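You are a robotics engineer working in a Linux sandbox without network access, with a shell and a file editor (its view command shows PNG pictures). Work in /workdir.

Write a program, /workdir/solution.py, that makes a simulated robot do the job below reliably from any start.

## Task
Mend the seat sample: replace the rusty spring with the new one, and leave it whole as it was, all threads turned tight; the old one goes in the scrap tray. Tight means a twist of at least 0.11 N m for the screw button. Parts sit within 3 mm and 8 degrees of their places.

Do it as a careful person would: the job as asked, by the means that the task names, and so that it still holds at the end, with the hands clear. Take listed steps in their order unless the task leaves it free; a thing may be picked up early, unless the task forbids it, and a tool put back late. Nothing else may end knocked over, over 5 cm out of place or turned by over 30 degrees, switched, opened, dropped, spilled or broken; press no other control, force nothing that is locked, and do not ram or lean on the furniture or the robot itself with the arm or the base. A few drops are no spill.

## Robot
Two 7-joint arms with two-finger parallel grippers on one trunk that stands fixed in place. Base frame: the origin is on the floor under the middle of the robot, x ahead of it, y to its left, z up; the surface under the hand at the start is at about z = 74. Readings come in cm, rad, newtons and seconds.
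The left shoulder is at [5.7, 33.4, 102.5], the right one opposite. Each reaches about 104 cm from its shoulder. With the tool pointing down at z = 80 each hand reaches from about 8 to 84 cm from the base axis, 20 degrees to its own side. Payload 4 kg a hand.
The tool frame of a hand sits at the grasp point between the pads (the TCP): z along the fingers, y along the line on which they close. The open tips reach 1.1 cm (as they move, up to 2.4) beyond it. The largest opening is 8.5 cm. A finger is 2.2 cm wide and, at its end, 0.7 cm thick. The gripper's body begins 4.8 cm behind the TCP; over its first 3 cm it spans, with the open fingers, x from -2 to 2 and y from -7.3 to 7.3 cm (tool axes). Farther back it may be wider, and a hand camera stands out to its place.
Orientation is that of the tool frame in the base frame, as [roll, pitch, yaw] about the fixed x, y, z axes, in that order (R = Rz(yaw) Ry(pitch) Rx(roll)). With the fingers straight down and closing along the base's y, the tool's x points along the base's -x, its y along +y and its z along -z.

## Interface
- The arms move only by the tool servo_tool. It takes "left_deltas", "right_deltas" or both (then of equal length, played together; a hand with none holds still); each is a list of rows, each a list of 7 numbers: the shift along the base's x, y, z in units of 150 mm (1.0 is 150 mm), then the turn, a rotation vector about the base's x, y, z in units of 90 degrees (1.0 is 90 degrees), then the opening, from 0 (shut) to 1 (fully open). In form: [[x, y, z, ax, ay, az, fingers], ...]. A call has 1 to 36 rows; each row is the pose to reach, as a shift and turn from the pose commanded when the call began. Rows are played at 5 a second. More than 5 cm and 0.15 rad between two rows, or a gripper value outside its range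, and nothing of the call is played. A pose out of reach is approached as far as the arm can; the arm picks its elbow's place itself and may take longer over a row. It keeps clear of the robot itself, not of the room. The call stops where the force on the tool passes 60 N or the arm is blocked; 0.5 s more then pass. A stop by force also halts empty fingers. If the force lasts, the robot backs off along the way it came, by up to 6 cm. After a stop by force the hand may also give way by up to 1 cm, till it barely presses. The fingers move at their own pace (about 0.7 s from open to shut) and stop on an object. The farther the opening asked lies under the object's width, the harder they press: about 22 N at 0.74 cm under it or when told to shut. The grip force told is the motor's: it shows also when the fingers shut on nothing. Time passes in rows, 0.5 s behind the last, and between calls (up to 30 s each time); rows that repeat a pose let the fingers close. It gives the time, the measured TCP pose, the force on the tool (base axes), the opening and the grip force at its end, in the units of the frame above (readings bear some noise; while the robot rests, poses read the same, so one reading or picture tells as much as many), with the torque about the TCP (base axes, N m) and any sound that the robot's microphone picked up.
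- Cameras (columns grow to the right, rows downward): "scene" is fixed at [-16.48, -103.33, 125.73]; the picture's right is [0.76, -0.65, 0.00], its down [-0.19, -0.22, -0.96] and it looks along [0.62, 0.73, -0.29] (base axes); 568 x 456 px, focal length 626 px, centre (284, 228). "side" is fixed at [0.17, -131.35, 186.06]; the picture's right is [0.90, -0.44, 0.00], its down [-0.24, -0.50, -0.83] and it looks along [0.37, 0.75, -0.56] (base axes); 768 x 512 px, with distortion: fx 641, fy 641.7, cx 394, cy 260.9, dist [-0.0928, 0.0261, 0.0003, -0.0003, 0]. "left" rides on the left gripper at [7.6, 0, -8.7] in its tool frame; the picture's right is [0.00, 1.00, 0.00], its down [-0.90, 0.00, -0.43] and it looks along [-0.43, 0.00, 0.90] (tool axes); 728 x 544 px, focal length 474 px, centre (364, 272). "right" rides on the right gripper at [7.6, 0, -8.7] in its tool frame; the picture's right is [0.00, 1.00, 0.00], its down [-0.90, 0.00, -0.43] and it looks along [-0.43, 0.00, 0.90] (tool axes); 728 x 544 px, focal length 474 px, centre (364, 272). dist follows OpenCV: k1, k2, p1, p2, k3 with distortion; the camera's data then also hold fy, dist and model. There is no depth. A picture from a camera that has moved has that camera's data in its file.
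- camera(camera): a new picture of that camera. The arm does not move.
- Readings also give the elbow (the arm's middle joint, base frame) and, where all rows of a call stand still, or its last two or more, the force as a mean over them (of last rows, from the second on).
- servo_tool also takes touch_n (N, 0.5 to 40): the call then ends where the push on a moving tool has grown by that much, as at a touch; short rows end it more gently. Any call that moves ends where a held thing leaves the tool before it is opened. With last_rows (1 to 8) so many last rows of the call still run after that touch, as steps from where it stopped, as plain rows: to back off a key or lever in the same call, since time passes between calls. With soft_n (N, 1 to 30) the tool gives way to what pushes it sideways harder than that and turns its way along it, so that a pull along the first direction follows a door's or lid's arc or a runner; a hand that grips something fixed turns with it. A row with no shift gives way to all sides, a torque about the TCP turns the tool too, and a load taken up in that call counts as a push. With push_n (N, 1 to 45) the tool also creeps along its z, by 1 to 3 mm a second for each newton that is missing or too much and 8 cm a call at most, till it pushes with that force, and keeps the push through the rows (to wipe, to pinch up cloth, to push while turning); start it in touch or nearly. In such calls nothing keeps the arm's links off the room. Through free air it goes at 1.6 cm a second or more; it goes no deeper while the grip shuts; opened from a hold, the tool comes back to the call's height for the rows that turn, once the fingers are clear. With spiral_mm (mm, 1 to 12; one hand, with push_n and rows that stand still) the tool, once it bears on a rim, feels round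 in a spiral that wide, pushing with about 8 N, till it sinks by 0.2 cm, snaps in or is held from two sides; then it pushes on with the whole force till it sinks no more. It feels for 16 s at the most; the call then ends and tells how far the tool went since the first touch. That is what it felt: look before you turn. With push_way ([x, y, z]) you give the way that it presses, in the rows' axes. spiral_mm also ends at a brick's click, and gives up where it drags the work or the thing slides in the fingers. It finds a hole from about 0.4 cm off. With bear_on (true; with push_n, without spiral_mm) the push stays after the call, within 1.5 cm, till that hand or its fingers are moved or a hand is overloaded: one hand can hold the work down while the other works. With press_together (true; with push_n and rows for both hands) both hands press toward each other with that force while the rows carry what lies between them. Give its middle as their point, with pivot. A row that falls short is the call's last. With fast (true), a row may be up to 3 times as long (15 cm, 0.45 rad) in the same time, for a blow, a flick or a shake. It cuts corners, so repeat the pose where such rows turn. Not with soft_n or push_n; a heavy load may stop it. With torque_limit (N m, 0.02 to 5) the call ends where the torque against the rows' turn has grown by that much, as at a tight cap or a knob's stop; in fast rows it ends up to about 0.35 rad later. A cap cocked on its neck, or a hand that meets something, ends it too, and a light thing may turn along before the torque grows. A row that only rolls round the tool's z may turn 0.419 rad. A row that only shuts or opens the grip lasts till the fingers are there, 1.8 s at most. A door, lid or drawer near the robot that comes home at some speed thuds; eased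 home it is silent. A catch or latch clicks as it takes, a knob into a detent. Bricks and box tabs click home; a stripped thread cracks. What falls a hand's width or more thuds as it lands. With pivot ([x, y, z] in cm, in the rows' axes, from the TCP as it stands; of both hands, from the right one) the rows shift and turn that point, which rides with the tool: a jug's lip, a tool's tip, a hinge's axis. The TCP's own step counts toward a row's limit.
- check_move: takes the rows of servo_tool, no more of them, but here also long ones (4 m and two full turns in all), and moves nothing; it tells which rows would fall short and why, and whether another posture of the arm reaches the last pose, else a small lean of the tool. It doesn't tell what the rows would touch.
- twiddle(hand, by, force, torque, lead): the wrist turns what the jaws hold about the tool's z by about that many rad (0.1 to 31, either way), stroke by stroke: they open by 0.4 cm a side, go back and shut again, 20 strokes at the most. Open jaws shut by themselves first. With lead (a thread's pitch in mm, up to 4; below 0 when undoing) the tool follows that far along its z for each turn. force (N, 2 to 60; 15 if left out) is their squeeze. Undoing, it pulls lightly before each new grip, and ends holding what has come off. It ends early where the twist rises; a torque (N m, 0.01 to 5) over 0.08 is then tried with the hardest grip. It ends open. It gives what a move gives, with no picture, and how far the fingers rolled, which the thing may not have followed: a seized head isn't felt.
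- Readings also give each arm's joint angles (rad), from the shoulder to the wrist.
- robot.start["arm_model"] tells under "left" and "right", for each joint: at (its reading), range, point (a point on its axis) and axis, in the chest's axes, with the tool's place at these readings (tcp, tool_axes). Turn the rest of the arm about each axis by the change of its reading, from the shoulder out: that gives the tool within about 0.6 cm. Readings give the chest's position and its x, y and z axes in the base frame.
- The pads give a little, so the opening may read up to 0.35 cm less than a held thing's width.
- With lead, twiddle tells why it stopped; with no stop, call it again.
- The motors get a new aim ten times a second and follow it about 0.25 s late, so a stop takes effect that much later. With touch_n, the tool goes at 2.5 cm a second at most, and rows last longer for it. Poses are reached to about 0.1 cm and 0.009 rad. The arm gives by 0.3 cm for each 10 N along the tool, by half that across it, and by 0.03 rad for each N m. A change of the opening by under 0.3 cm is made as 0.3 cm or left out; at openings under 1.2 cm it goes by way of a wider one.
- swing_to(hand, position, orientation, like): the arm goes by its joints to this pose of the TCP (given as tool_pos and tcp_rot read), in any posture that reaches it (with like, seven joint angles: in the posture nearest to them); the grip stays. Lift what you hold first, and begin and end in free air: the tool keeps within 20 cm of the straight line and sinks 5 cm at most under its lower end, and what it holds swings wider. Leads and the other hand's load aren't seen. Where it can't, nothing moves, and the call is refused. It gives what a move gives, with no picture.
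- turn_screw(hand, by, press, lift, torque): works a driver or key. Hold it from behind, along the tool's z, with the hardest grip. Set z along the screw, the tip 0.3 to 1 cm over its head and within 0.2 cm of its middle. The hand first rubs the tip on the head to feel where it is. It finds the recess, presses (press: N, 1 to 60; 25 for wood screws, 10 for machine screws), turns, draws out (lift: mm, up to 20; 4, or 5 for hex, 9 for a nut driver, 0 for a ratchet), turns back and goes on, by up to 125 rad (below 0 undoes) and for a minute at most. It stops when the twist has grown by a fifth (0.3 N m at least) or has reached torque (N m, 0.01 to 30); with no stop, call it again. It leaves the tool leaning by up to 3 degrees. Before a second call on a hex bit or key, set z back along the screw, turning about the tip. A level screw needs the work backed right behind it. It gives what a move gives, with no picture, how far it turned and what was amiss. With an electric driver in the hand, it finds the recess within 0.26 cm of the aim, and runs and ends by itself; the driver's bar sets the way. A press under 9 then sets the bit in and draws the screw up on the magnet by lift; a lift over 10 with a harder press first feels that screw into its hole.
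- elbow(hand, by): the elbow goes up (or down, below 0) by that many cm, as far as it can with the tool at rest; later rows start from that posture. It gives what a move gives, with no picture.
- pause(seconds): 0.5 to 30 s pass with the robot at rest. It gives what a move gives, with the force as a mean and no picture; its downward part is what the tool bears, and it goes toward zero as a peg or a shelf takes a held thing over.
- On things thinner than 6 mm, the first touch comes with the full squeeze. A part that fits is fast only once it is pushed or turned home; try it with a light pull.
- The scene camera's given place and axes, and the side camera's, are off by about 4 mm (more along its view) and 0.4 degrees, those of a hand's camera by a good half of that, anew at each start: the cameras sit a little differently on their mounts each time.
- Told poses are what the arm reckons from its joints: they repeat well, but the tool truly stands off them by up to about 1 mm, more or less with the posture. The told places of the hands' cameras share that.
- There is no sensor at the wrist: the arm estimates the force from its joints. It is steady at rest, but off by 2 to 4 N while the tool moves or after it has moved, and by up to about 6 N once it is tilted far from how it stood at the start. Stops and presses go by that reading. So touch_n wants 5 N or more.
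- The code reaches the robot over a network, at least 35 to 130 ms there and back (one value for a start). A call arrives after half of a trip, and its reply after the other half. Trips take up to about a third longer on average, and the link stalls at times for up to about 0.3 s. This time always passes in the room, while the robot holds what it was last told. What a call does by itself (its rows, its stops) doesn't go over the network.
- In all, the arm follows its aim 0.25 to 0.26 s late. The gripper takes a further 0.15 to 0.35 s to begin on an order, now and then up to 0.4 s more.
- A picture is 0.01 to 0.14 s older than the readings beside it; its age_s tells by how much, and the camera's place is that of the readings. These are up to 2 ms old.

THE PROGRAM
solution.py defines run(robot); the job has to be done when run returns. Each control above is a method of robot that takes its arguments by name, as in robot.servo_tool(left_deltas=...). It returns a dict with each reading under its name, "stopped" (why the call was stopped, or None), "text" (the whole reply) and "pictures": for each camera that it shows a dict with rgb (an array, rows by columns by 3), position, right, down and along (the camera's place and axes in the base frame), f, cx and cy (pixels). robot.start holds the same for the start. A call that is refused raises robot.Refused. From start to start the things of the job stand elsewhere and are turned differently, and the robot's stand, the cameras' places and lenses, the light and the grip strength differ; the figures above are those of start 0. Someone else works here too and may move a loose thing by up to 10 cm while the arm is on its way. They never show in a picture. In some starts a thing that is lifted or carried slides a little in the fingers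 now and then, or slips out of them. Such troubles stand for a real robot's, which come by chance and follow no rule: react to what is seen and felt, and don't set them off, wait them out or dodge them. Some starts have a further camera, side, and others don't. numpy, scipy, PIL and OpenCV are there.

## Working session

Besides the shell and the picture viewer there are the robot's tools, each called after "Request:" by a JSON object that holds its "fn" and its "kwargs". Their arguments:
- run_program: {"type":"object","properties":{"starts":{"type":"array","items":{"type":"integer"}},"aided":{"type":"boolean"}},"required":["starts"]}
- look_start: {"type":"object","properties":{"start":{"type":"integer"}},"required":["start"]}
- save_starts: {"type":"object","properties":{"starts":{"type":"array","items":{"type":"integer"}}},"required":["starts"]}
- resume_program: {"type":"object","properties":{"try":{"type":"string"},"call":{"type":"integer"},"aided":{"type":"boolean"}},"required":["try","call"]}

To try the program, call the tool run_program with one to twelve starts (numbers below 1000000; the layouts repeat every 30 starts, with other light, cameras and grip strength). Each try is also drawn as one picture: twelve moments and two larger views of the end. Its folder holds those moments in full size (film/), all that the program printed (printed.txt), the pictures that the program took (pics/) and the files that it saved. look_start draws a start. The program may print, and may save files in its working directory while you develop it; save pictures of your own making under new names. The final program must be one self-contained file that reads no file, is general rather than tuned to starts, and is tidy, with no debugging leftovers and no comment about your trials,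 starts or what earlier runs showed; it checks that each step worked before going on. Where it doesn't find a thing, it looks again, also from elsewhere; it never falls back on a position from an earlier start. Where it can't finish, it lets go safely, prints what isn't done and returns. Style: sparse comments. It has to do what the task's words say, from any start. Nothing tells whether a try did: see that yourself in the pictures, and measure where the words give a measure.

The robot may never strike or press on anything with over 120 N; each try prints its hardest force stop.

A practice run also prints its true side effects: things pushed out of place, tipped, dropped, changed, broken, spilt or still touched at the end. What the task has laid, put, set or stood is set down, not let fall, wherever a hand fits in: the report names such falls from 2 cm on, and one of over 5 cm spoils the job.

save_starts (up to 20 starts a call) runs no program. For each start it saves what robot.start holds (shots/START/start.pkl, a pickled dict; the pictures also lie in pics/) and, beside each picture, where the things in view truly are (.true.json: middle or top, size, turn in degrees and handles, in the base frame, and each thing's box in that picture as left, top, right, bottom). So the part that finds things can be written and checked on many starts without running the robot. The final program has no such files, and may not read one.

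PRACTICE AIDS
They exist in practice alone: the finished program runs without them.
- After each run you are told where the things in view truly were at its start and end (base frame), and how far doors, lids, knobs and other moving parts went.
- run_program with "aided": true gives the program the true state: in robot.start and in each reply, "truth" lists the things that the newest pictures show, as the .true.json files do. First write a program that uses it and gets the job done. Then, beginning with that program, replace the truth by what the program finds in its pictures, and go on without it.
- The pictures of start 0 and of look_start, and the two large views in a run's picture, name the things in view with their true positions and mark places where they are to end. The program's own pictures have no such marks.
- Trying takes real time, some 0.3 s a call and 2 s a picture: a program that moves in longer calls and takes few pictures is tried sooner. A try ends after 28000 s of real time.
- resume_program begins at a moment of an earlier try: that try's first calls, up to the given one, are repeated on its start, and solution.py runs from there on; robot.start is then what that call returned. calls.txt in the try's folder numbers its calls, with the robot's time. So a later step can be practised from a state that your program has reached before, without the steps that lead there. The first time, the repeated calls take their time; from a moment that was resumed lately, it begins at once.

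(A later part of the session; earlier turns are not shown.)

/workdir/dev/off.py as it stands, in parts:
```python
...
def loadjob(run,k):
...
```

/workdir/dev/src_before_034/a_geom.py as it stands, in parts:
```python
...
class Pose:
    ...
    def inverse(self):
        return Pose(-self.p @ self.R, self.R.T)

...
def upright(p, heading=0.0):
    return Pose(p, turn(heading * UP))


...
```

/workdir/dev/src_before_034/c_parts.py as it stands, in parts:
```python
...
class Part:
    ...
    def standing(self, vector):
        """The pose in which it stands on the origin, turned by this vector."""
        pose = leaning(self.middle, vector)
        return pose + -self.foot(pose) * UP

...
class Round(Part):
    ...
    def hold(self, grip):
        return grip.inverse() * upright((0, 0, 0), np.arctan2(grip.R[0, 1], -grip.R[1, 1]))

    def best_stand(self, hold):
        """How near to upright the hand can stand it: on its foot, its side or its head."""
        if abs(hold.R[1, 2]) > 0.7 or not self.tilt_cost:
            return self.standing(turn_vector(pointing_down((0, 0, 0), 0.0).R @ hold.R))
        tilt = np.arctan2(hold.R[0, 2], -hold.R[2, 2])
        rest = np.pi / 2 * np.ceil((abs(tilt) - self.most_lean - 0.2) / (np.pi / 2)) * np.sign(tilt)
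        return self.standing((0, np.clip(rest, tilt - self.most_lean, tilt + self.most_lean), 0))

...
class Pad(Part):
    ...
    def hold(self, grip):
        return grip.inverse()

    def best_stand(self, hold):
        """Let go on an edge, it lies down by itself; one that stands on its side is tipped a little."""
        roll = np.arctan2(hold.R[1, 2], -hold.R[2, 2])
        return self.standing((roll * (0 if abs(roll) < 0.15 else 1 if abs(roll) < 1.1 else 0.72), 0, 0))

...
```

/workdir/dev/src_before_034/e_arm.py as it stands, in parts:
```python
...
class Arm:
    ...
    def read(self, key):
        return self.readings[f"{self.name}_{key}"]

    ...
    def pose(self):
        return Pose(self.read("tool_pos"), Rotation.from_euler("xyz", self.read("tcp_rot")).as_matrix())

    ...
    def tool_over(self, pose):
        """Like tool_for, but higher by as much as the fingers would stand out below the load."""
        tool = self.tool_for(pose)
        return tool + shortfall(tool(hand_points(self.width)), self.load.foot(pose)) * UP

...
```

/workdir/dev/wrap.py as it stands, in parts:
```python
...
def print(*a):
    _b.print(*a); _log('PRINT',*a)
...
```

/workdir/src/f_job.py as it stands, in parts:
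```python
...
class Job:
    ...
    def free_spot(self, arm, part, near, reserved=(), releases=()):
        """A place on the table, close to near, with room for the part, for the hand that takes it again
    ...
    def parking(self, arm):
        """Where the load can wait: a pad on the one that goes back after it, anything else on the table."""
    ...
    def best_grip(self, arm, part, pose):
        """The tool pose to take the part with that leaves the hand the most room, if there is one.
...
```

Request:
{"fn": "run_program", "kwargs": {"starts": [145,146,147,148,149,150,151,152,153,154,155,156], "aided": false}}

```text
start 145: the program ran to its end; ended at 1313 s after 769 calls; force stops 0; side effects: none; picture: runs/036_start145/film.png
truly, at the start (base frame, cm): frame block middle [60.5, 21.3, 77.9], turned -90.0 degrees; frame block middle [60.5, -4.3, 77.9], turned -90.0 degrees; seat slat middle [60.5, 8.5, 80.1], turned -90.0 degrees; spring middle [60.5, 16.6, 83.2], turned -90.0 degrees; spring middle [45.7, 26.0, 77.0], turned 142.0 degrees; spring middle [60.5, 5.8, 83.2], turned -90.0 degrees; spring middle [60.5, 0.4, 83.2], turned -90.0 degrees; edge foam block middle [60.5, 21.3, 83.2], turned -90.0 degrees; edge foam block middle [60.5, -4.3, 83.2], turned -90.0 degrees; felt pad middle [60.5, 8.5, 86.8], turned -90.0 degrees; firm foam pad middle [60.5, 8.5, 88.3], turned -90.0 degrees; soft foam pad middle [60.5, 8.5, 90.0], turned -90.0 degrees; cover pad middle [60.5, 8.5, 91.7], turned -90.0 degrees; screw button middle [60.5, 21.3, 93.4], turned -90.0 degrees; screw button middle [60.5, -4.3, 93.4], turned -90.0 degrees; rusty spring middle [60.5, 11.2, 83.2], turned -90.0 degrees
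truly, at the end (base frame, cm): frame block middle [60.5, 21.3, 77.9], turned -90.0 degrees; frame block middle [60.5, -4.3, 77.9], turned -90.0 degrees; seat slat middle [60.5, 8.5, 80.1], turned -90.0 degrees; spring middle [60.5, 16.6, 83.1], turned -90.0 degrees; spring middle [60.6, 11.2, 83.1], turned 142.0 degrees; spring middle [60.5, 5.8, 83.1], turned -90.0 degrees; spring middle [60.6, 0.4, 83.1], turned -90.0 degrees; edge foam block middle [60.6, 21.3, 83.1], turned -90.0 degrees; edge foam block middle [60.5, -4.3, 83.1], turned -90.0 degrees; felt pad middle [60.5, 8.4, 86.7], turned -90.0 degrees; firm foam pad middle [60.5, 8.5, 88.2], turned -90.0 degrees; soft foam pad middle [60.4, 8.5, 89.9], turned -90.0 degrees; cover pad middle [60.5, 8.5, 91.6], turned -90.0 degrees; screw button middle [60.5, 21.3, 93.4], turned -55.0 degrees; screw button middle [60.5, -4.3, 93.4], turned -17.0 degrees; rusty spring middle [48.8, -18.4, 77.4], turned -90.0 degrees

start 146: the program ran to its end; ended at 1277 s after 785 calls; force stops 0; side effects: none; picture: runs/036_start146/film.png
truly, at the start (base frame, cm): frame block middle [60.5, 21.3, 77.9], turned -90.0 degrees; frame block middle [60.5, -4.3, 77.9], turned -90.0 degrees; seat slat middle [60.5, 8.5, 80.1], turned -90.0 degrees; spring middle [60.5, 16.6, 83.2], turned -90.0 degrees; spring middle [45.5, 11.8, 77.0], turned 99.0 degrees; spring middle [60.5, 5.8, 83.2], turned -90.0 degrees; spring middle [60.5, 0.4, 83.2], turned -90.0 degrees; edge foam block middle [60.5, 21.3, 83.2], turned -90.0 degrees; edge foam block middle [60.5, -4.3, 83.2], turned -90.0 degrees; felt pad middle [60.5, 8.5, 86.8], turned -90.0 degrees; firm foam pad middle [60.5, 8.5, 88.3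], turned -90.0 degrees; soft foam pad middle [60.5, 8.5, 90.0], turned -90.0 degrees; cover pad middle [60.5, 8.5, 91.7], turned -90.0 degrees; screw button middle [60.5, 21.3, 93.4], turned -90.0 degrees; screw button middle [60.5, -4.3, 93.4], turned -90.0 degrees; rusty spring middle [60.5, 11.2, 83.2], turned -90.0 degrees
truly, at the end (base frame, cm): frame block middle [60.5, 21.3, 77.9], turned -90.0 degrees; frame block middle [60.5, -4.3, 77.9], turned -90.0 degrees; seat slat middle [60.5, 8.5, 80.1], turned -90.0 degrees; spring middle [60.6, 16.6, 83.1], turned -90.0 degrees; spring middle [60.5, 11.2, 83.1], turned 101.0 degrees; spring middle [60.5, 5.8, 83.1], turned -90.0 degrees; spring middle [60.5, 0.4, 83.1], turned -90.0 degrees; edge foam block middle [60.6, 21.3, 83.1], turned -90.0 degrees; edge foam block middle [60.5, -4.3, 83.1], turned -90.0 degrees; felt pad middle [60.5, 8.6, 86.7], turned -90.0 degrees; firm foam pad middle [60.5, 8.5, 88.2], turned -90.0 degrees; soft foam pad middle [60.4, 8.5, 89.9], turned -90.0 degrees; cover pad middle [60.5, 8.5, 91.6], turned -90.0 degrees; screw button middle [60.5, 21.3, 93.4], turned -46.0 degrees; screw button middle [60.5, -4.3, 93.4], turned -33.0 degrees; rusty spring middle [48.5, -18.3, 77.4], turned -90.0 degrees

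start 147: the program ran to its end; ended at 1235 s after 731 calls; force stops 0; side effects: none; picture: runs/036_start147/film.png
truly, at the start (base frame, cm): frame block middle [55.5, 26.3, 77.9], turned -90.0 degrees; frame block middle [55.5, 0.7, 77.9], turned -90.0 degrees; seat slat middle [55.5, 13.5, 80.1], turned -90.0 degrees; spring middle [55.5, 21.6, 83.2], turned -90.0 degrees; spring middle [54.4, 40.6, 77.0], turned 4.0 degrees; spring middle [55.5, 10.8, 83.2], turned -90.0 degrees; spring middle [55.5, 5.4, 83.2], turned -90.0 degrees; edge foam block middle [55.5, 26.3, 83.2], turned -90.0 degrees; edge foam block middle [55.5, 0.7, 83.2], turned -90.0 degrees; felt pad middle [55.5, 13.5, 86.8], turned -90.0 degrees; firm foam pad middle [55.5, 13.5, 88.3], turned -90.0 degrees; soft foam pad middle [55.5, 13.5, 90.0], turned -90.0 degrees; cover pad middle [55.5, 13.5, 91.7], turned -90.0 degrees; screw button middle [55.5, 26.3, 93.4], turned -90.0 degrees; screw button middle [55.5, 0.7, 93.4], turned -90.0 degrees; rusty spring middle [55.5, 16.2, 83.2], turned -90.0 degrees
truly, at the end (base frame, cm): frame block middle [55.5, 26.3, 77.9], turned -90.0 degrees; frame block middle [55.5, 0.7, 77.9], turned -90.0 degrees; seat slat middle [55.5, 13.5, 80.1], turned -90.0 degrees; spring middle [55.5, 21.6, 83.1], turned -90.0 degrees; spring middle [55.4, 16.2, 83.1], turned 23.0 degrees; spring middle [55.5, 10.8, 83.1], turned -90.0 degrees; spring middle [55.5, 5.4, 83.1], turned -90.0 degrees; edge foam block middle [55.5, 26.3, 83.1], turned -90.0 degrees; edge foam block middle [55.5, 0.7, 83.1], turned -90.0 degrees; felt pad middle [55.5, 13.6, 86.7], turned -90.0 degrees; firm foam pad middle [55.4, 13.6, 88.2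], turned -90.0 degrees; soft foam pad middle [55.4, 13.6, 89.9], turned -90.0 degrees; cover pad middle [55.4, 13.5, 91.6], turned -90.0 degrees; screw button middle [55.5, 26.3, 93.4], turned 4.0 degrees; screw button middle [55.5, 0.7, 93.4], turned -165.0 degrees; rusty spring middle [43.4, -13.6, 77.4], turned -90.0 degrees

start 148: the program ran to its end; ended at 1260 s after 740 calls; force stops 0; side effects: none; picture: runs/036_start148/film.png
truly, at the start (base frame, cm): frame block middle [60.5, 31.3, 77.9], turned -90.0 degrees; frame block middle [60.5, 5.7, 77.9], turned -90.0 degrees; seat slat middle [60.5, 18.5, 80.1], turned -90.0 degrees; spring middle [60.5, 26.6, 83.2], turned -90.0 degrees; spring middle [52.0, 41.1, 77.0], turned -50.0 degrees; spring middle [60.5, 15.8, 83.2], turned -90.0 degrees; spring middle [60.5, 10.4, 83.2], turned -90.0 degrees; edge foam block middle [60.5, 31.3, 83.2], turned -90.0 degrees; edge foam block middle [60.5, 5.7, 83.2], turned -90.0 degrees; felt pad middle [60.5, 18.5, 86.8], turned -90.0 degrees; firm foam pad middle [60.5, 18.5, 88.3], turned -90.0 degrees; soft foam pad middle [60.5, 18.5, 90.0], turned -90.0 degrees; cover pad middle [60.5, 18.5, 91.7], turned -90.0 degrees; screw button middle [60.5, 31.3, 93.4], turned -90.0 degrees; screw button middle [60.5, 5.7, 93.4], turned -90.0 degrees; rusty spring middle [60.5, 21.2, 83.2], turned -90.0 degrees
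truly, at the end (base frame, cm): frame block middle [60.5, 31.3, 77.9], turned -90.0 degrees; frame block middle [60.5, 5.7, 77.9], turned -90.0 degrees; seat slat middle [60.5, 18.5, 80.1], turned -90.0 degrees; spring middle [60.6, 26.6, 83.1], turned -90.0 degrees; spring middle [60.5, 21.1, 83.1], turned -30.0 degrees; spring middle [60.6, 15.8, 83.1], turned -90.0 degrees; spring middle [60.5, 10.4, 83.1], turned -90.0 degrees; edge foam block middle [60.6, 31.3, 83.1], turned -90.0 degrees; edge foam block middle [60.6, 5.7, 83.1], turned -90.0 degrees; felt pad middle [60.5, 18.5, 86.7], turned -90.0 degrees; firm foam pad middle [60.6, 18.5, 88.2], turned -90.0 degrees; soft foam pad middle [60.5, 18.6, 89.9], turned -90.0 degrees; cover pad middle [60.5, 18.5, 91.6], turned -90.0 degrees; screw button middle [60.5, 31.3, 93.4], turned 53.0 degrees; screw button middle [60.5, 5.7, 93.4], turned 116.0 degrees; rusty spring middle [48.8, -8.5, 77.4], turned -90.0 degrees

start 149: the program ran to its end; ended at 1294 s after 760 calls; force stops 0; side effects: none; picture: runs/036_start149/film.png
truly, at the start (base frame, cm): frame block middle [60.5, 21.3, 77.9], turned -90.0 degrees; frame block middle [60.5, -4.3, 77.9], turned -90.0 degrees; seat slat middle [60.5, 8.5, 80.1], turned -90.0 degrees; spring middle [60.5, 16.6, 83.2], turned -90.0 degrees; spring middle [47.0, 19.6, 77.0], turned -173.0 degrees; spring middle [60.5, 5.8, 83.2], turned -90.0 degrees; spring middle [60.5, 0.4, 83.2], turned -90.0 degrees; edge foam block middle [60.5, 21.3, 83.2], turned -90.0 degrees; edge foam block middle [60.5, -4.3, 83.2], turned -90.0 degrees; felt pad middle [60.5, 8.5, 86.8], turned -90.0 degrees; firm foam pad middle [60.5, 8.5, 88.3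], turned -90.0 degrees; soft foam pad middle [60.5, 8.5, 90.0], turned -90.0 degrees; cover pad middle [60.5, 8.5, 91.7], turned -90.0 degrees; screw button middle [60.5, 21.3, 93.4], turned -90.0 degrees; screw button middle [60.5, -4.3, 93.4], turned -90.0 degrees; rusty spring middle [60.5, 11.2, 83.2], turned -90.0 degrees
truly, at the end (base frame, cm): frame block middle [60.5, 21.3, 77.9], turned -90.0 degrees; frame block middle [60.5, -4.3, 77.9], turned -90.0 degrees; seat slat middle [60.5, 8.5, 80.1], turned -90.0 degrees; spring middle [60.5, 16.6, 83.1], turned -90.0 degrees; spring middle [60.6, 11.2, 83.1], turned -173.0 degrees; spring middle [60.5, 5.8, 83.1], turned -90.0 degrees; spring middle [60.5, 0.4, 83.1], turned -90.0 degrees; edge foam block middle [60.5, 21.3, 83.1], turned -90.0 degrees; edge foam block middle [60.5, -4.4, 83.1], turned -90.0 degrees; felt pad middle [60.5, 8.4, 86.7], turned -90.0 degrees; firm foam pad middle [60.4, 8.4, 88.2], turned -90.0 degrees; soft foam pad middle [60.4, 8.5, 89.9], turned -90.0 degrees; cover pad middle [60.4, 8.5, 91.6], turned -90.0 degrees; screw button middle [60.5, 21.3, 93.4], turned -86.0 degrees; screw button middle [60.5, -4.3, 93.4], turned -19.0 degrees; rusty spring middle [48.8, -18.6, 77.4], turned -82.0 degrees

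start 150: the program ran to its end; ended at 1331 s after 748 calls; force stops 0; side effects: none; picture: runs/036_start150/film.png
truly, at the start (base frame, cm): frame block middle [60.5, 21.3, 77.9], turned -90.0 degrees; frame block middle [60.5, -4.3, 77.9], turned -90.0 degrees; seat slat middle [60.5, 8.5, 80.1], turned -90.0 degrees; spring middle [60.5, 16.6, 83.2], turned -90.0 degrees; spring middle [58.0, 32.7, 77.0], turned 35.0 degrees; spring middle [60.5, 5.8, 83.2], turned -90.0 degrees; spring middle [60.5, 0.4, 83.2], turned -90.0 degrees; edge foam block middle [60.5, 21.3, 83.2], turned -90.0 degrees; edge foam block middle [60.5, -4.3, 83.2], turned -90.0 degrees; felt pad middle [60.5, 8.5, 86.8], turned -90.0 degrees; firm foam pad middle [60.5, 8.5, 88.3], turned -90.0 degrees; soft foam pad middle [60.5, 8.5, 90.0], turned -90.0 degrees; cover pad middle [60.5, 8.5, 91.7], turned -90.0 degrees; screw button middle [60.5, 21.3, 93.4], turned -90.0 degrees; screw button middle [60.5, -4.3, 93.4], turned -90.0 degrees; rusty spring middle [60.5, 11.2, 83.2], turned -90.0 degrees
truly, at the end (base frame, cm): frame block middle [60.5, 21.3, 77.9], turned -90.0 degrees; frame block middle [60.5, -4.3, 77.9], turned -90.0 degrees; seat slat middle [60.5, 8.5, 80.1], turned -90.0 degrees; spring middle [60.6, 16.6, 83.1], turned -90.0 degrees; spring middle [60.6, 11.2, 83.1], turned 75.0 degrees; spring middle [60.5, 5.8, 83.1], turned -90.0 degrees; spring middle [60.5, 0.4, 83.1], turned -90.0 degrees; edge foam block middle [60.5, 21.3, 83.1], turned -90.0 degrees; edge foam block middle [60.5, -4.3, 83.1], turned -90.0 degrees; felt pad middle [60.5, 8.4, 86.7], turned -90.0 degrees; firm foam pad middle [60.5, 8.5, 88.2], turned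 -90.0 degrees; soft foam pad middle [60.5, 8.5, 89.9], turned -90.0 degrees; cover pad middle [60.4, 8.6, 91.6], turned -90.0 degrees; screw button middle [60.5, 21.3, 93.4], turned 10.0 degrees; screw button middle [60.5, -4.3, 93.4], turned -109.0 degrees; rusty spring middle [48.4, -18.3, 77.4], turned -90.0 degrees

start 151: the program ran to its end; ended at 1286 s after 773 calls; force stops 0; side effects: none; picture: runs/036_start151/film.png
truly, at the start (base frame, cm): frame block middle [60.5, 21.3, 77.9], turned -90.0 degrees; frame block middle [60.5, -4.3, 77.9], turned -90.0 degrees; seat slat middle [60.5, 8.5, 80.1], turned -90.0 degrees; spring middle [60.5, 16.6, 83.2], turned -90.0 degrees; spring middle [43.2, 28.2, 77.0], turned -172.0 degrees; spring middle [60.5, 5.8, 83.2], turned -90.0 degrees; spring middle [60.5, 0.4, 83.2], turned -90.0 degrees; edge foam block middle [60.5, 21.3, 83.2], turned -90.0 degrees; edge foam block middle [60.5, -4.3, 83.2], turned -90.0 degrees; felt pad middle [60.5, 8.5, 86.8], turned -90.0 degrees; firm foam pad middle [60.5, 8.5, 88.3], turned -90.0 degrees; soft foam pad middle [60.5, 8.5, 90.0], turned -90.0 degrees; cover pad middle [60.5, 8.5, 91.7], turned -90.0 degrees; screw button middle [60.5, 21.3, 93.4], turned -90.0 degrees; screw button middle [60.5, -4.3, 93.4], turned -90.0 degrees; rusty spring middle [60.5, 11.2, 83.2], turned -90.0 degrees
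truly, at the end (base frame, cm): frame block middle [60.5, 21.3, 77.9], turned -90.0 degrees; frame block middle [60.5, -4.3, 77.9], turned -90.0 degrees; seat slat middle [60.5, 8.5, 80.1], turned -90.0 degrees; spring middle [60.5, 16.6, 83.1], turned -90.0 degrees; spring middle [60.5, 11.2, 83.1], turned -172.0 degrees; spring middle [60.5, 5.8, 83.1], turned -90.0 degrees; spring middle [60.5, 0.4, 83.1], turned -90.0 degrees; edge foam block middle [60.4, 21.3, 83.1], turned -90.0 degrees; edge foam block middle [60.4, -4.3, 83.1], turned -90.0 degrees; felt pad middle [60.4, 8.5, 86.7], turned -90.0 degrees; firm foam pad middle [60.5, 8.6, 88.2], turned -90.0 degrees; soft foam pad middle [60.4, 8.6, 89.9], turned -90.0 degrees; cover pad middle [60.5, 8.6, 91.6], turned -90.0 degrees; screw button middle [60.5, 21.3, 93.4], turned -47.0 degrees; screw button middle [60.5, -4.3, 93.4], turned -46.0 degrees; rusty spring middle [48.8, -18.5, 77.4], turned -90.0 degrees

start 152: the program ran to its end; ended at 1267 s after 732 calls; force stops 0; side effects: none; picture: runs/036_start152/film.png
truly, at the start (base frame, cm): frame block middle [55.5, 26.3, 77.9], turned -90.0 degrees; frame block middle [55.5, 0.7, 77.9], turned -90.0 degrees; seat slat middle [55.5, 13.5, 80.1], turned -90.0 degrees; spring middle [55.5, 21.6, 83.2], turned -90.0 degrees; spring middle [40.5, 35.1, 77.0], turned 51.0 degrees; spring middle [55.5, 10.8, 83.2], turned -90.0 degrees; spring middle [55.5, 5.4, 83.2], turned -90.0 degrees; edge foam block middle [55.5, 26.3, 83.2], turned -90.0 degrees; edge foam block middle [55.5, 0.7, 83.2], turned -90.0 degrees; felt pad middle [55.5, 13.5, 86.8], turned -90.0 degrees; firm foam pad middle [55.5, 13.5, 88.3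], turned -90.0 degrees; soft foam pad middle [55.5, 13.5, 90.0], turned -90.0 degrees; cover pad middle [55.5, 13.5, 91.7], turned -90.0 degrees; screw button middle [55.5, 26.3, 93.4], turned -90.0 degrees; screw button middle [55.5, 0.7, 93.4], turned -90.0 degrees; rusty spring middle [55.5, 16.2, 83.2], turned -90.0 degrees
truly, at the end (base frame, cm): frame block middle [55.5, 26.3, 77.9], turned -90.0 degrees; frame block middle [55.5, 0.7, 77.9], turned -90.0 degrees; seat slat middle [55.5, 13.5, 80.1], turned -90.0 degrees; spring middle [55.5, 21.6, 83.1], turned -90.0 degrees; spring middle [55.6, 16.2, 83.1], turned 51.0 degrees; spring middle [55.5, 10.8, 83.1], turned -90.0 degrees; spring middle [55.5, 5.4, 83.1], turned -90.0 degrees; edge foam block middle [55.5, 26.3, 83.1], turned -90.0 degrees; edge foam block middle [55.5, 0.7, 83.1], turned -90.0 degrees; felt pad middle [55.5, 13.5, 86.7], turned -90.0 degrees; firm foam pad middle [55.5, 13.5, 88.2], turned -90.0 degrees; soft foam pad middle [55.5, 13.5, 89.9], turned -90.0 degrees; cover pad middle [55.5, 13.6, 91.6], turned -90.0 degrees; screw button middle [55.5, 26.3, 93.4], turned -50.0 degrees; screw button middle [55.5, 0.7, 93.4], turned 135.0 degrees; rusty spring middle [43.5, -13.4, 77.4], turned -90.0 degrees

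start 153: the program ran to its end; ended at 1296 s after 789 calls; force stops 0; side effects: none; picture: runs/036_start153/film.png
truly, at the start (base frame, cm): frame block middle [60.5, 21.3, 77.9], turned -90.0 degrees; frame block middle [60.5, -4.3, 77.9], turned -90.0 degrees; seat slat middle [60.5, 8.5, 80.1], turned -90.0 degrees; spring middle [60.5, 16.6, 83.2], turned -90.0 degrees; spring middle [48.9, 10.2, 77.0], turned -30.0 degrees; spring middle [60.5, 5.8, 83.2], turned -90.0 degrees; spring middle [60.5, 0.4, 83.2], turned -90.0 degrees; edge foam block middle [60.5, 21.3, 83.2], turned -90.0 degrees; edge foam block middle [60.5, -4.3, 83.2], turned -90.0 degrees; felt pad middle [60.5, 8.5, 86.8], turned -90.0 degrees; firm foam pad middle [60.5, 8.5, 88.3], turned -90.0 degrees; soft foam pad middle [60.5, 8.5, 90.0], turned -90.0 degrees; cover pad middle [60.5, 8.5, 91.7], turned -90.0 degrees; screw button middle [60.5, 21.3, 93.4], turned -90.0 degrees; screw button middle [60.5, -4.3, 93.4], turned -90.0 degrees; rusty spring middle [60.5, 11.2, 83.2], turned -90.0 degrees
truly, at the end (base frame, cm): frame block middle [60.5, 21.3, 77.9], turned -90.0 degrees; frame block middle [60.5, -4.3, 77.9], turned -90.0 degrees; seat slat middle [60.5, 8.5, 80.1], turned -90.0 degrees; spring middle [60.5, 16.6, 83.1], turned -90.0 degrees; spring middle [60.5, 11.2, 83.1], turned -31.0 degrees; spring middle [60.5, 5.8, 83.1], turned -90.0 degrees; spring middle [60.5, 0.4, 83.1], turned -90.0 degrees; edge foam block middle [60.5, 21.3, 83.1], turned -90.0 degrees; edge foam block middle [60.5, -4.3, 83.1], turned -90.0 degrees; felt pad middle [60.5, 8.5, 86.7], turned -90.0 degrees; firm foam pad middle [60.5, 8.5, 88.2],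 turned -90.0 degrees; soft foam pad middle [60.5, 8.6, 89.9], turned -90.0 degrees; cover pad middle [60.5, 8.5, 91.6], turned -90.0 degrees; screw button middle [60.5, 21.3, 93.4], turned -50.0 degrees; screw button middle [60.5, -4.3, 93.4], turned -54.0 degrees; rusty spring middle [48.8, -18.6, 77.4], turned -90.0 degrees

start 154: the program ran to its end; ended at 817 s after 507 calls; force stops 0; side effects: seat spring is still touched; picture: runs/036_start154/film.png
truly, at the start (base frame, cm): frame block middle [60.5, 21.3, 77.9], turned -90.0 degrees; frame block middle [60.5, -4.3, 77.9], turned -90.0 degrees; seat slat middle [60.5, 8.5, 80.1], turned -90.0 degrees; spring middle [60.5, 16.6, 83.2], turned -90.0 degrees; spring middle [53.8, 34.9, 77.0], turned -165.0 degrees; spring middle [60.5, 5.8, 83.2], turned -90.0 degrees; spring middle [60.5, 0.4, 83.2], turned -90.0 degrees; edge foam block middle [60.5, 21.3, 83.2], turned -90.0 degrees; edge foam block middle [60.5, -4.3, 83.2], turned -90.0 degrees; felt pad middle [60.5, 8.5, 86.8], turned -90.0 degrees; firm foam pad middle [60.5, 8.5, 88.3], turned -90.0 degrees; soft foam pad middle [60.5, 8.5, 90.0], turned -90.0 degrees; cover pad middle [60.5, 8.5, 91.7], turned -90.0 degrees; screw button middle [60.5, 21.3, 93.4], turned -90.0 degrees; screw button middle [60.5, -4.3, 93.4], turned -90.0 degrees; rusty spring middle [60.5, 11.2, 83.2], turned -90.0 degrees
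truly, at the end (base frame, cm): frame block middle [60.5, 21.3, 77.9], turned -90.0 degrees; frame block middle [60.5, -4.3, 77.9], turned -90.0 degrees; seat slat middle [60.5, 8.5, 80.1], turned -90.0 degrees; spring middle [60.5, 16.6, 83.2], turned -90.0 degrees; spring middle [41.0, 32.5, 109.6], turned -81.0 degrees; spring middle [60.5, 5.8, 83.2], turned -90.0 degrees; spring middle [60.5, 0.4, 83.2], turned -90.0 degrees; edge foam block middle [60.5, 21.3, 83.2], turned -90.0 degrees; edge foam block middle [60.5, -4.3, 83.2], turned -90.0 degrees; felt pad middle [47.0, 9.1, 79.8], turned -90.0 degrees; firm foam pad middle [47.0, 9.1, 78.3], turned -90.0 degrees; soft foam pad middle [47.0, 9.1, 76.6], turned -90.0 degrees; cover pad middle [47.1, 9.1, 74.9], turned -90.0 degrees; screw button middle [73.0, 27.0, 74.9], turned -6.0 degrees; screw button middle [60.9, -18.0, 74.9], turned -43.0 degrees; rusty spring middle [48.4, -18.3, 77.4], turned -90.0 degrees
Trying to fit the new spring: the new spring is not in the hand
Trying to fit the new spring: the new spring is not in the hand
Trying to fit the new spring: there is no room to put the new spring down
Trying to fit the new spring: there is no room to put the new spring down
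Trying to fit the new spring: there is no room to put the new spring down
Trying to fit the new spring: there is no room to put the new spring down
Trying to fit the new spring: there is no room to put the new spring down
Trying to fit the new spring: there is no room to put the new spring down
Withdrawing: there is no room to put the new spring down
Withdrawing: the left hand met something on its way
Not done: fit the new spring; put back the felt pad; put back the firm foam pad; put back the soft foam pad; put back the cover pad; screw on the left button; screw on the right button

start 155: the program ran to its end; ended at 1270 s after 770 calls; force stops 0; side effects: none; picture: runs/036_start155/film.png
truly, at the start (base frame, cm): frame block middle [65.5, 31.3, 77.9], turned -90.0 degrees; frame block middle [65.5, 5.7, 77.9], turned -90.0 degrees; seat slat middle [65.5, 18.5, 80.1], turned -90.0 degrees; spring middle [65.5, 26.6, 83.2], turned -90.0 degrees; spring middle [54.4, 43.7, 77.0], turned 71.0 degrees; spring middle [65.5, 15.8, 83.2], turned -90.0 degrees; spring middle [65.5, 10.4, 83.2], turned -90.0 degrees; edge foam block middle [65.5, 31.3, 83.2], turned -90.0 degrees; edge foam block middle [65.5, 5.7, 83.2], turned -90.0 degrees; felt pad middle [65.5, 18.5, 86.8], turned -90.0 degrees; firm foam pad middle [65.5, 18.5, 88.3], turned -90.0 degrees; soft foam pad middle [65.5, 18.5, 90.0], turned -90.0 degrees; cover pad middle [65.5, 18.5, 91.7], turned -90.0 degrees; screw button middle [65.5, 31.3, 93.4], turned -90.0 degrees; screw button middle [65.5, 5.7, 93.4], turned -90.0 degrees; rusty spring middle [65.5, 21.2, 83.2], turned -90.0 degrees
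truly, at the end (base frame, cm): frame block middle [65.5, 31.3, 77.9], turned -90.0 degrees; frame block middle [65.5, 5.7, 77.9], turned -90.0 degrees; seat slat middle [65.5, 18.5, 80.1], turned -90.0 degrees; spring middle [65.5, 26.6, 83.1], turned -90.0 degrees; spring middle [65.5, 21.2, 83.1], turned 80.0 degrees; spring middle [65.5, 15.8, 83.1], turned -90.0 degrees; spring middle [65.5, 10.4, 83.1], turned -90.0 degrees; edge foam block middle [65.5, 31.3, 83.1], turned -90.0 degrees; edge foam block middle [65.5, 5.7, 83.1], turned -90.0 degrees; felt pad middle [65.5, 18.4, 86.7], turned -90.0 degrees; firm foam pad middle [65.5, 18.5, 88.2], turned -90.0 degrees; soft foam pad middle [65.5, 18.5, 89.9], turned -90.0 degrees; cover pad middle [65.5, 18.5, 91.6], turned -90.0 degrees; screw button middle [65.5, 31.3, 93.4], turned -62.0 degrees; screw button middle [65.5, 5.7, 93.4], turned -10.0 degrees; rusty spring middle [53.8, -8.6, 77.4], turned -89.0 degrees

start 156: the program ran to its end; ended at 1363 s after 826 calls; force stops 0; side effects: none; picture: runs/036_start156/film.png
truly, at the start (base frame, cm): frame block middle [65.5, 31.3, 77.9], turned -90.0 degrees; frame block middle [65.5, 5.7, 77.9], turned -90.0 degrees; seat slat middle [65.5, 18.5, 80.1], turned -90.0 degrees; spring middle [65.5, 26.6, 83.2], turned -90.0 degrees; spring middle [76.0, 30.4, 77.0], turned 16.0 degrees; spring middle [65.5, 15.8, 83.2], turned -90.0 degrees; spring middle [65.5, 10.4, 83.2], turned -90.0 degrees; edge foam block middle [65.5, 31.3, 83.2], turned -90.0 degrees; edge foam block middle [65.5, 5.7, 83.2], turned -90.0 degrees; felt pad middle [65.5, 18.5, 86.8], turned -90.0 degrees; firm foam pad middle [65.5, 18.5,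 88.3], turned -90.0 degrees; soft foam pad middle [65.5, 18.5, 90.0], turned -90.0 degrees; cover pad middle [65.5, 18.5, 91.7], turned -90.0 degrees; screw button middle [65.5, 31.3, 93.4], turned -90.0 degrees; screw button middle [65.5, 5.7, 93.4], turned -90.0 degrees; rusty spring middle [65.5, 21.2, 83.2], turned -90.0 degrees
truly, at the end (base frame, cm): frame block middle [65.5, 31.3, 77.9], turned -90.0 degrees; frame block middle [65.5, 5.7, 77.9], turned -90.0 degrees; seat slat middle [65.5, 18.5, 80.1], turned -90.0 degrees; spring middle [65.5, 26.6, 83.1], turned -90.0 degrees; spring middle [65.5, 21.2, 83.1], turned -14.0 degrees; spring middle [65.5, 15.8, 83.1], turned -90.0 degrees; spring middle [65.5, 10.5, 83.1], turned -90.0 degrees; edge foam block middle [65.5, 31.3, 83.1], turned -90.0 degrees; edge foam block middle [65.5, 5.7, 83.1], turned -90.0 degrees; felt pad middle [65.5, 18.5, 86.7], turned -90.0 degrees; firm foam pad middle [65.5, 18.5, 88.2], turned -90.0 degrees; soft foam pad middle [65.4, 18.6, 89.9], turned -90.0 degrees; cover pad middle [65.5, 18.6, 91.6], turned -90.0 degrees; screw button middle [65.5, 31.3, 93.4], turned -149.0 degrees; screw button middle [65.5, 5.7, 93.4], turned 81.0 degrees; rusty spring middle [53.8, -8.5, 77.4], turned -90.0 degrees
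Trying to put back the firm foam pad: the firm foam pad is not in the hand
```

View /workdir/runs/036_start154/film.png

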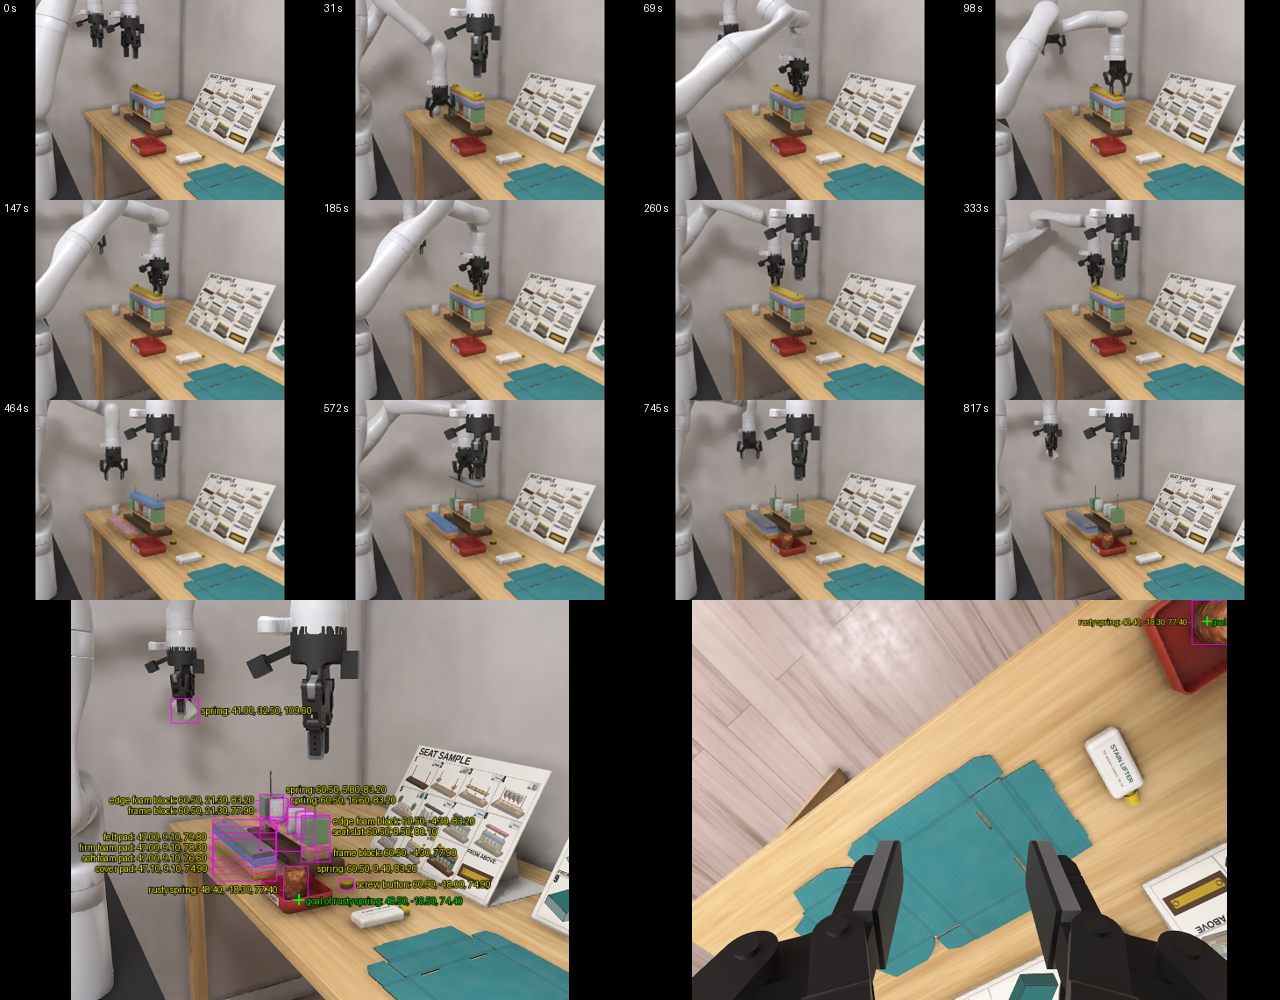

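```bash
cd /workdir
ls runs/036_start154 runs/036_start154/pics | tail -32 | tr '\n' ' '; tail -130 runs/036_start154/calls.txt | cut -c1-110 | head -5
```

```text
430_left.json 430_left.png 436_left.json 436_left.png 440_left.json 440_left.png 443_left.json 443_left.png 452_left.json 452_left.png 454_left.json 454_left.png 461_left.json 461_left.png 484_left.json 484_left.png 486_left.json 486_left.png 488_left.json 488_left.png 516_left.json 516_left.png 519_left.json 519_left.png 521_left.json 521_left.png 535_left.json 535_left.png 537_left.json 537_left.png 539_left.json 539_left.png 378 605.2 s servo_tool
379 607.7 s servo_tool
380 608.7 s servo_tool
381 608.7 s camera
382 610.0 s servo_tool
```

```bash
cd /workdir && python3 - <<'EOF'
import cv2,numpy as np,glob,json
ns=[436,440,443,452,454,461,484,486,488,516,519,521,535,537,539]
ims=[]
for n in ns:
    im=cv2.resize(cv2.imread(f'runs/036_start154/pics/{n}_left.png'),None,fx=.45,fy=.45,interpolation=cv2.INTER_AREA)
    j=json.load(open(f'runs/036_start154/pics/{n}_left.json'))
    cv2.putText(im,f"{n} {np.round(j['position']).astype(int)}",(4,16),0,.5,(0,0,255),1); ims.append(im)
ims.append(ims[0]*0)
cv2.imwrite('/tmp/m.png',np.vstack([np.hstack(ims[i:i+4]) for i in range(0,16,4)]))
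EOF
grep -n camera runs/036_start154/calls.txt | tail -16 | tr '\n' ';'; cat src/d_map.py
```

```text
385:385 612.9 s camera;391:391 619.6 s camera;395:395 625.9 s camera;398:398 630.3 s camera;406:406 640.4 s camera;408:408 643.3 s camera;415:415 655.5 s camera;437:437 692.5 s camera;439:439 694.9 s camera;441:441 697.9 s camera;468:468 742.3 s camera;470:470 744.6 s camera;472:472 747.9 s camera;486:486 776.7 s camera;488:488 779.3 s camera;490:490 782.6 s camera;

CELL, CORNER, HIGHEST = 0.5, np.array([15.0, -70.0]), 30
CELLS = CORNER + CELL * np.stack(np.mgrid[:180, :300], -1)


def from_above(view, image, z):
    return sample(image, view.project(np.dstack([CELLS, np.full(CELLS.shape[:2], z)])))


def disc(radius):
    return cv2.getStructuringElement(cv2.MORPH_ELLIPSE, (2 * int(radius / CELL) + 1,) * 2)


def footprint(points, corner=CORNER, shape=CELLS.shape[:2]):
    cells = np.round(16 * (points[:, :2] - corner)[:, ::-1] / CELL).astype(np.int32)
    return cv2.fillConvexPoly(np.zeros(shape, np.uint8), cv2.convexHull(cells), 1, shift=4)


def distances(blocked):
    return (cv2.distanceTransform((~blocked).astype(np.uint8), cv2.DIST_L2, 5) - 0.5) * CELL


def cell_index(points):
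    cells = np.round((points[..., :2] - CORNER) / CELL).astype(int)
    return tuple(np.clip(cells[..., k], 0, CELLS.shape[k] - 1) for k in (0, 1))


def likely_places(views, part, levels, count=4, least=0.5, apart=4.0, region=True):
    """Where the part's colour, seen from above, has the part's shape and something else around it."""
    half = int(np.abs(part.solid[:, :2]).max() / CELL) + 12
    kernels = []
    for heading in part.headings():
        inner = footprint(upright((0, 0, 0), heading)(part.solid), -half * CELL, (2 * half + 1,) * 2)
        ring = cv2.dilate(inner, disc(2.5)) - cv2.dilate(inner, disc(1.0))
        kernels.append((heading, inner / inner.sum() - 0.6 * ring / ring.sum()))
    scores, stands = np.zeros(CELLS.shape[:2]), np.zeros(CELLS.shape)
    for level in levels:
        z = level + part.height / 2
        seen = sum(from_above(view, view.open, z) for view in views)
        votes = sum(from_above(view, view.open * (2 * view.mask(part.colour) - 1), z) for view in views)
        for heading, kernel in kernels:
            score = cv2.filter2D(votes / np.maximum(seen, 1), -1, kernel, borderType=cv2.BORDER_CONSTANT)
            stands[score > scores] = level, heading
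            scores = np.maximum(scores, score)
    places, scores = [], scores * region
    while len(places) < count and scores.max() > least:
        cell = np.unravel_index(np.argmax(scores), scores.shape)
        places.append(upright((*CELLS[cell], stands[cell][0]), stands[cell][1]))
        scores[np.linalg.norm(CELLS - CELLS[cell], axis=2) < apart] = 0
    return places


def fallen_fits(views, part, top, near, radius):
    """Fits of the part around a pose, at any height over the table and in any attitude, the likeliest first."""
    def fitted(starts):
        fits = [fit(views, start, part.model, part.tumble, part.reaches, part.middle) for start in starts]
        return [found for found in fits if found.seen > 0.4 and part.foot(found.pose) > top - part.depth_doubt]

    def doubt(found):
        away = np.linalg.norm((found.pose(part.middle) - near(part.middle))[:2])
        return part.slant_doubt * np.sin(2 * found.pose.tilt) + 0.008 * away - found.sure

    region = np.linalg.norm(CELLS - near(part.middle)[:2], axis=2) < radius
    places = likely_places(views, part, top + np.arange(0, 21.1, 1.5), part.guesses, 0.2, 2.0, region)
    fits = sorted(fitted([near] + places), key=lambda found: -found.sure)
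    seeds = places[:part.guesses // 8] + [found.pose for found in fits[:2 + part.guesses // 8]]
    fits += fitted(upright(seed(part.middle) - part.middle, seed.heading) * leaning(part.middle, attitude)
                   for seed in seeds for attitude in part.attitudes)
    return sorted(fits, key=doubt)


def sight_gap(view, point, other):
    """How far the other point lies from the line of sight to this one."""
    ray = point - view.camera.p
    return np.linalg.norm(np.cross(ray, other - point)) / np.linalg.norm(ray)


class Table:
    """What stands on the table, as a bound on the height over each cell: wherever
    a camera has seen bare wood, its line of sight was free."""

    def __init__(self):
        self.top = 74.0
        self.heights = np.full(CELLS.shape[:2], float(HIGHEST + 1))

    def carve(self, view):
        wood = cv2.morphologyEx(view.mask("wood"), cv2.MORPH_CLOSE, np.ones((5, 5))) * view.open
        for height in range(HIGHEST + 1):
            free = from_above(view, wood, self.top + height) > 0.5
            self.heights[free] = np.minimum(self.heights[free], height)

    def forget(self, points):
        """Takes a thing off the map because it is kept track of by itself."""
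        self.heights[cv2.dilate(footprint(points), disc(2.0)) > 0] = 0

    def room(self, solids):
        """solids are the known things, each as a heading and its points."""
        bare = cv2.morphologyEx((self.heights == 0).astype(np.uint8), cv2.MORPH_OPEN, disc(1.5))
        _, labels, stats, _ = cv2.connectedComponentsWithStats(bare)
        bare = labels == 1 + np.argmax(np.r_[stats[1:, cv2.CC_STAT_AREA], 0])
        along_edge = bare.sum(0) > 20
        bare[:int(np.median(np.argmax(bare, axis=0)[along_edge] if along_edge.any() else 0))] = False
        before_edge = (np.cumsum(bare, axis=0) == 0) & along_edge
        heights = np.where(before_edge, 0, self.heights)
        for _, points in solids:
            heights = np.maximum(heights, footprint(points) * (points[:, 2].max() - self.top))
        return Room(self.top, bare & (heights == 0), heights, solids)


class Room:
    def __init__(self, top, bare, heights, solids):
        self.top, self.solids = top, solids
        self.to_clutter = distances(~bare)
        self.to_taller = np.array([distances(heights > max(level - 0.3, 0.3)) for level in range(HIGHEST + 1)])

    def on_table(self, points):
        """How far each point lies inside the bare part of the table."""
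        return self.to_clutter[cell_index(points)]

    def around(self, points):
        """How far each point lies from anything that may reach up to it."""
        levels = np.clip(points[..., 2] - self.top, 0, HIGHEST).astype(int)
        return self.to_taller[(levels, *cell_index(points))]

    def clearance(self, points):
        """How far all points keep beside or over the known things."""
        gaps = []
        for heading, solid in self.solids:
            solid, local = solid @ turn(heading * UP), points @ turn(heading * UP)
            gaps.append(np.c_[local - solid.max(0), (solid.min(0) - local)[:, :2]].max(1).min())
        return min(gaps)

    def ease(self, points):
        """A score for how freely a hand with these points fits in."""
        clearance, around = self.clearance(points), self.around(points)
        cramped = np.sum((around < 0.5) & (points[:, 2] > self.top + 20))
        return min(around.min(), 2.5) + 2 * min(clearance, 0.7) - 3 * cramped if clearance > 0.05 else -np.inf
```

View /tmp/m.png

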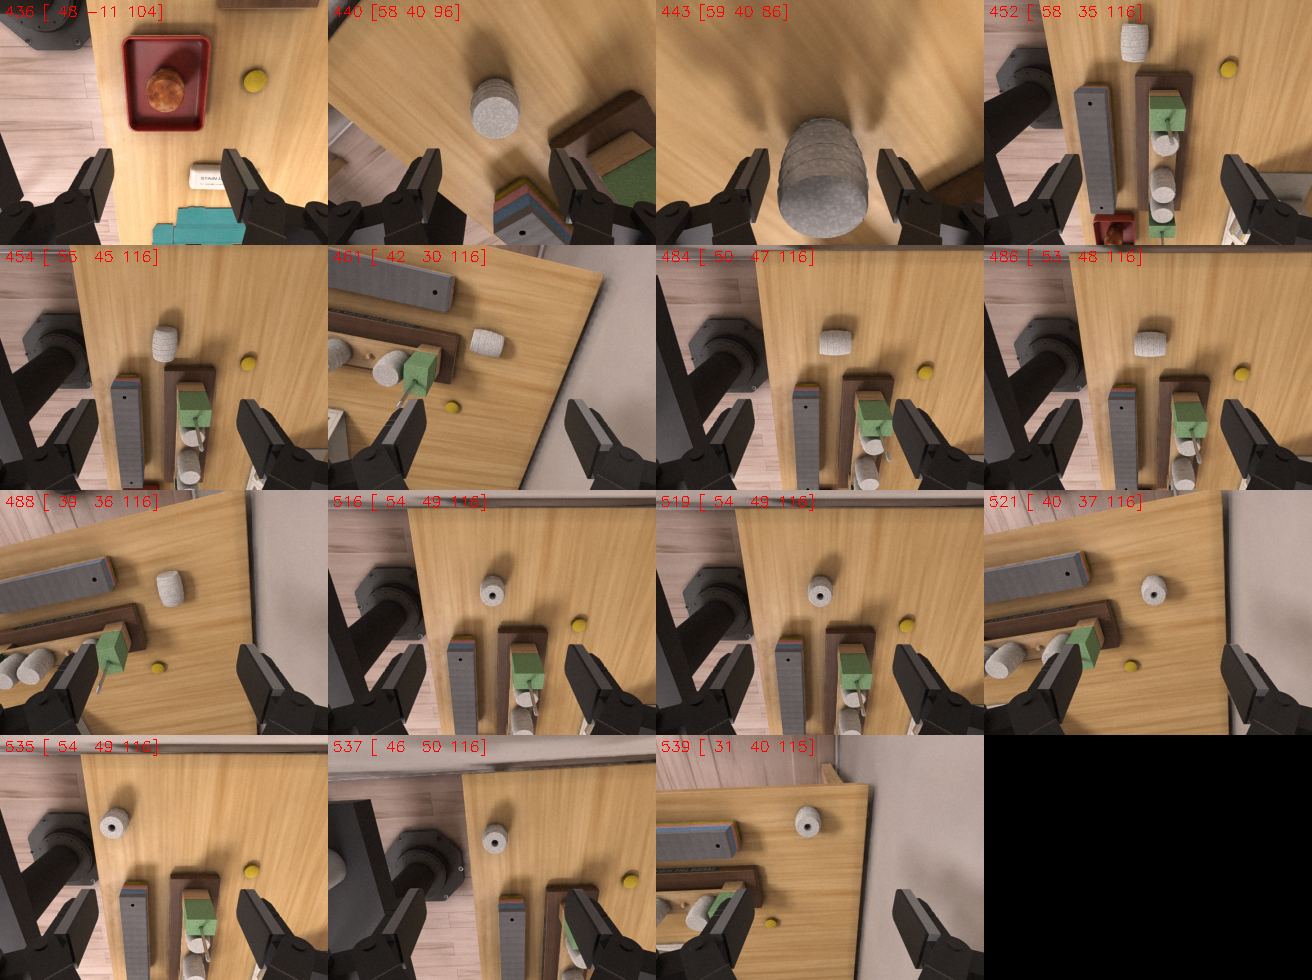

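```bash
cd /workdir && cat > /tmp/p.py <<'EOF'
exec(open('/workdir/dev/off.py').read())
job=loadjob('034_start124',8)
for k in (8,):
    for n in (452,454,461,484,486,488,516,519,521,535,537,539):
        j=json.load(open(f'runs/036_start154/pics/{n}_left.json')); 
        if n==452: print(j)
sp=job.spring; arm=job.left
for pos in [(46,38),(45,39),(47,37),(52,35)]:
  sp.pose=upright((*pos,job.table.top))*sp.standing((np.pi,0,0)); sp.awry=True
  tool=job.best_grip(arm,sp,sp.pose); print('grip',tool.p,tool.tilt,tool.heading)
  arm.load=sp; arm.hold=sp.hold(sp.pose.inverse()*tool); arm.opening=4.2
  arm.readings['left_tool_pos']=list(tool.p); arm.readings['left_tcp_rot']=list(Rotation.from_matrix(tool.R).as_euler('xyz')); arm.readings['left_gripper_width']=4.9
  st=sp.best_stand(arm.hold); print(' stand tilt',np.degrees(np.arccos(st.R[2,2])),'release lean',arm.tool_over(st).tilt)
  try: g=job.parking(arm); print(' park',g.p,g.heading)
  except Setback as e: print(' ',e)
  try: g=job.free_spot(arm,sp,arm.pose.p); print(' giveup',g.p,g.heading)
  except Setback as e: print(' ',e)
room=job.room(sp)
im=cv2.applyColorMap(np.clip(job.table.heights*8,0,255).astype(np.uint8),cv2.COLORMAP_JET); im[room.to_clutter>0]=255; im[room.to_clutter>2]=(200,255,200)
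cv2.imwrite('/tmp/m.png',cv2.resize(im[::-1,::-1],None,fx=3,fy=3,interpolation=cv2.INTER_NEAREST))
EOF
python3 /tmp/p.py
```

```text
Traceback (most recent call last):
  File "/tmp/p.py", line 2, in <module>
    job=loadjob('034_start124',8)
  File "<string>", line 83, in loadjob
  File "<string>", line 69, in newjob
  File "/tmp/whole.py", line 1046, in __init__
    self.troubles = (Setback, robot.Refused, ValueError, cv2.error)
                              ^^^^^^^^^^^^^
AttributeError: '_Rb' object has no attribute 'Refused'
```

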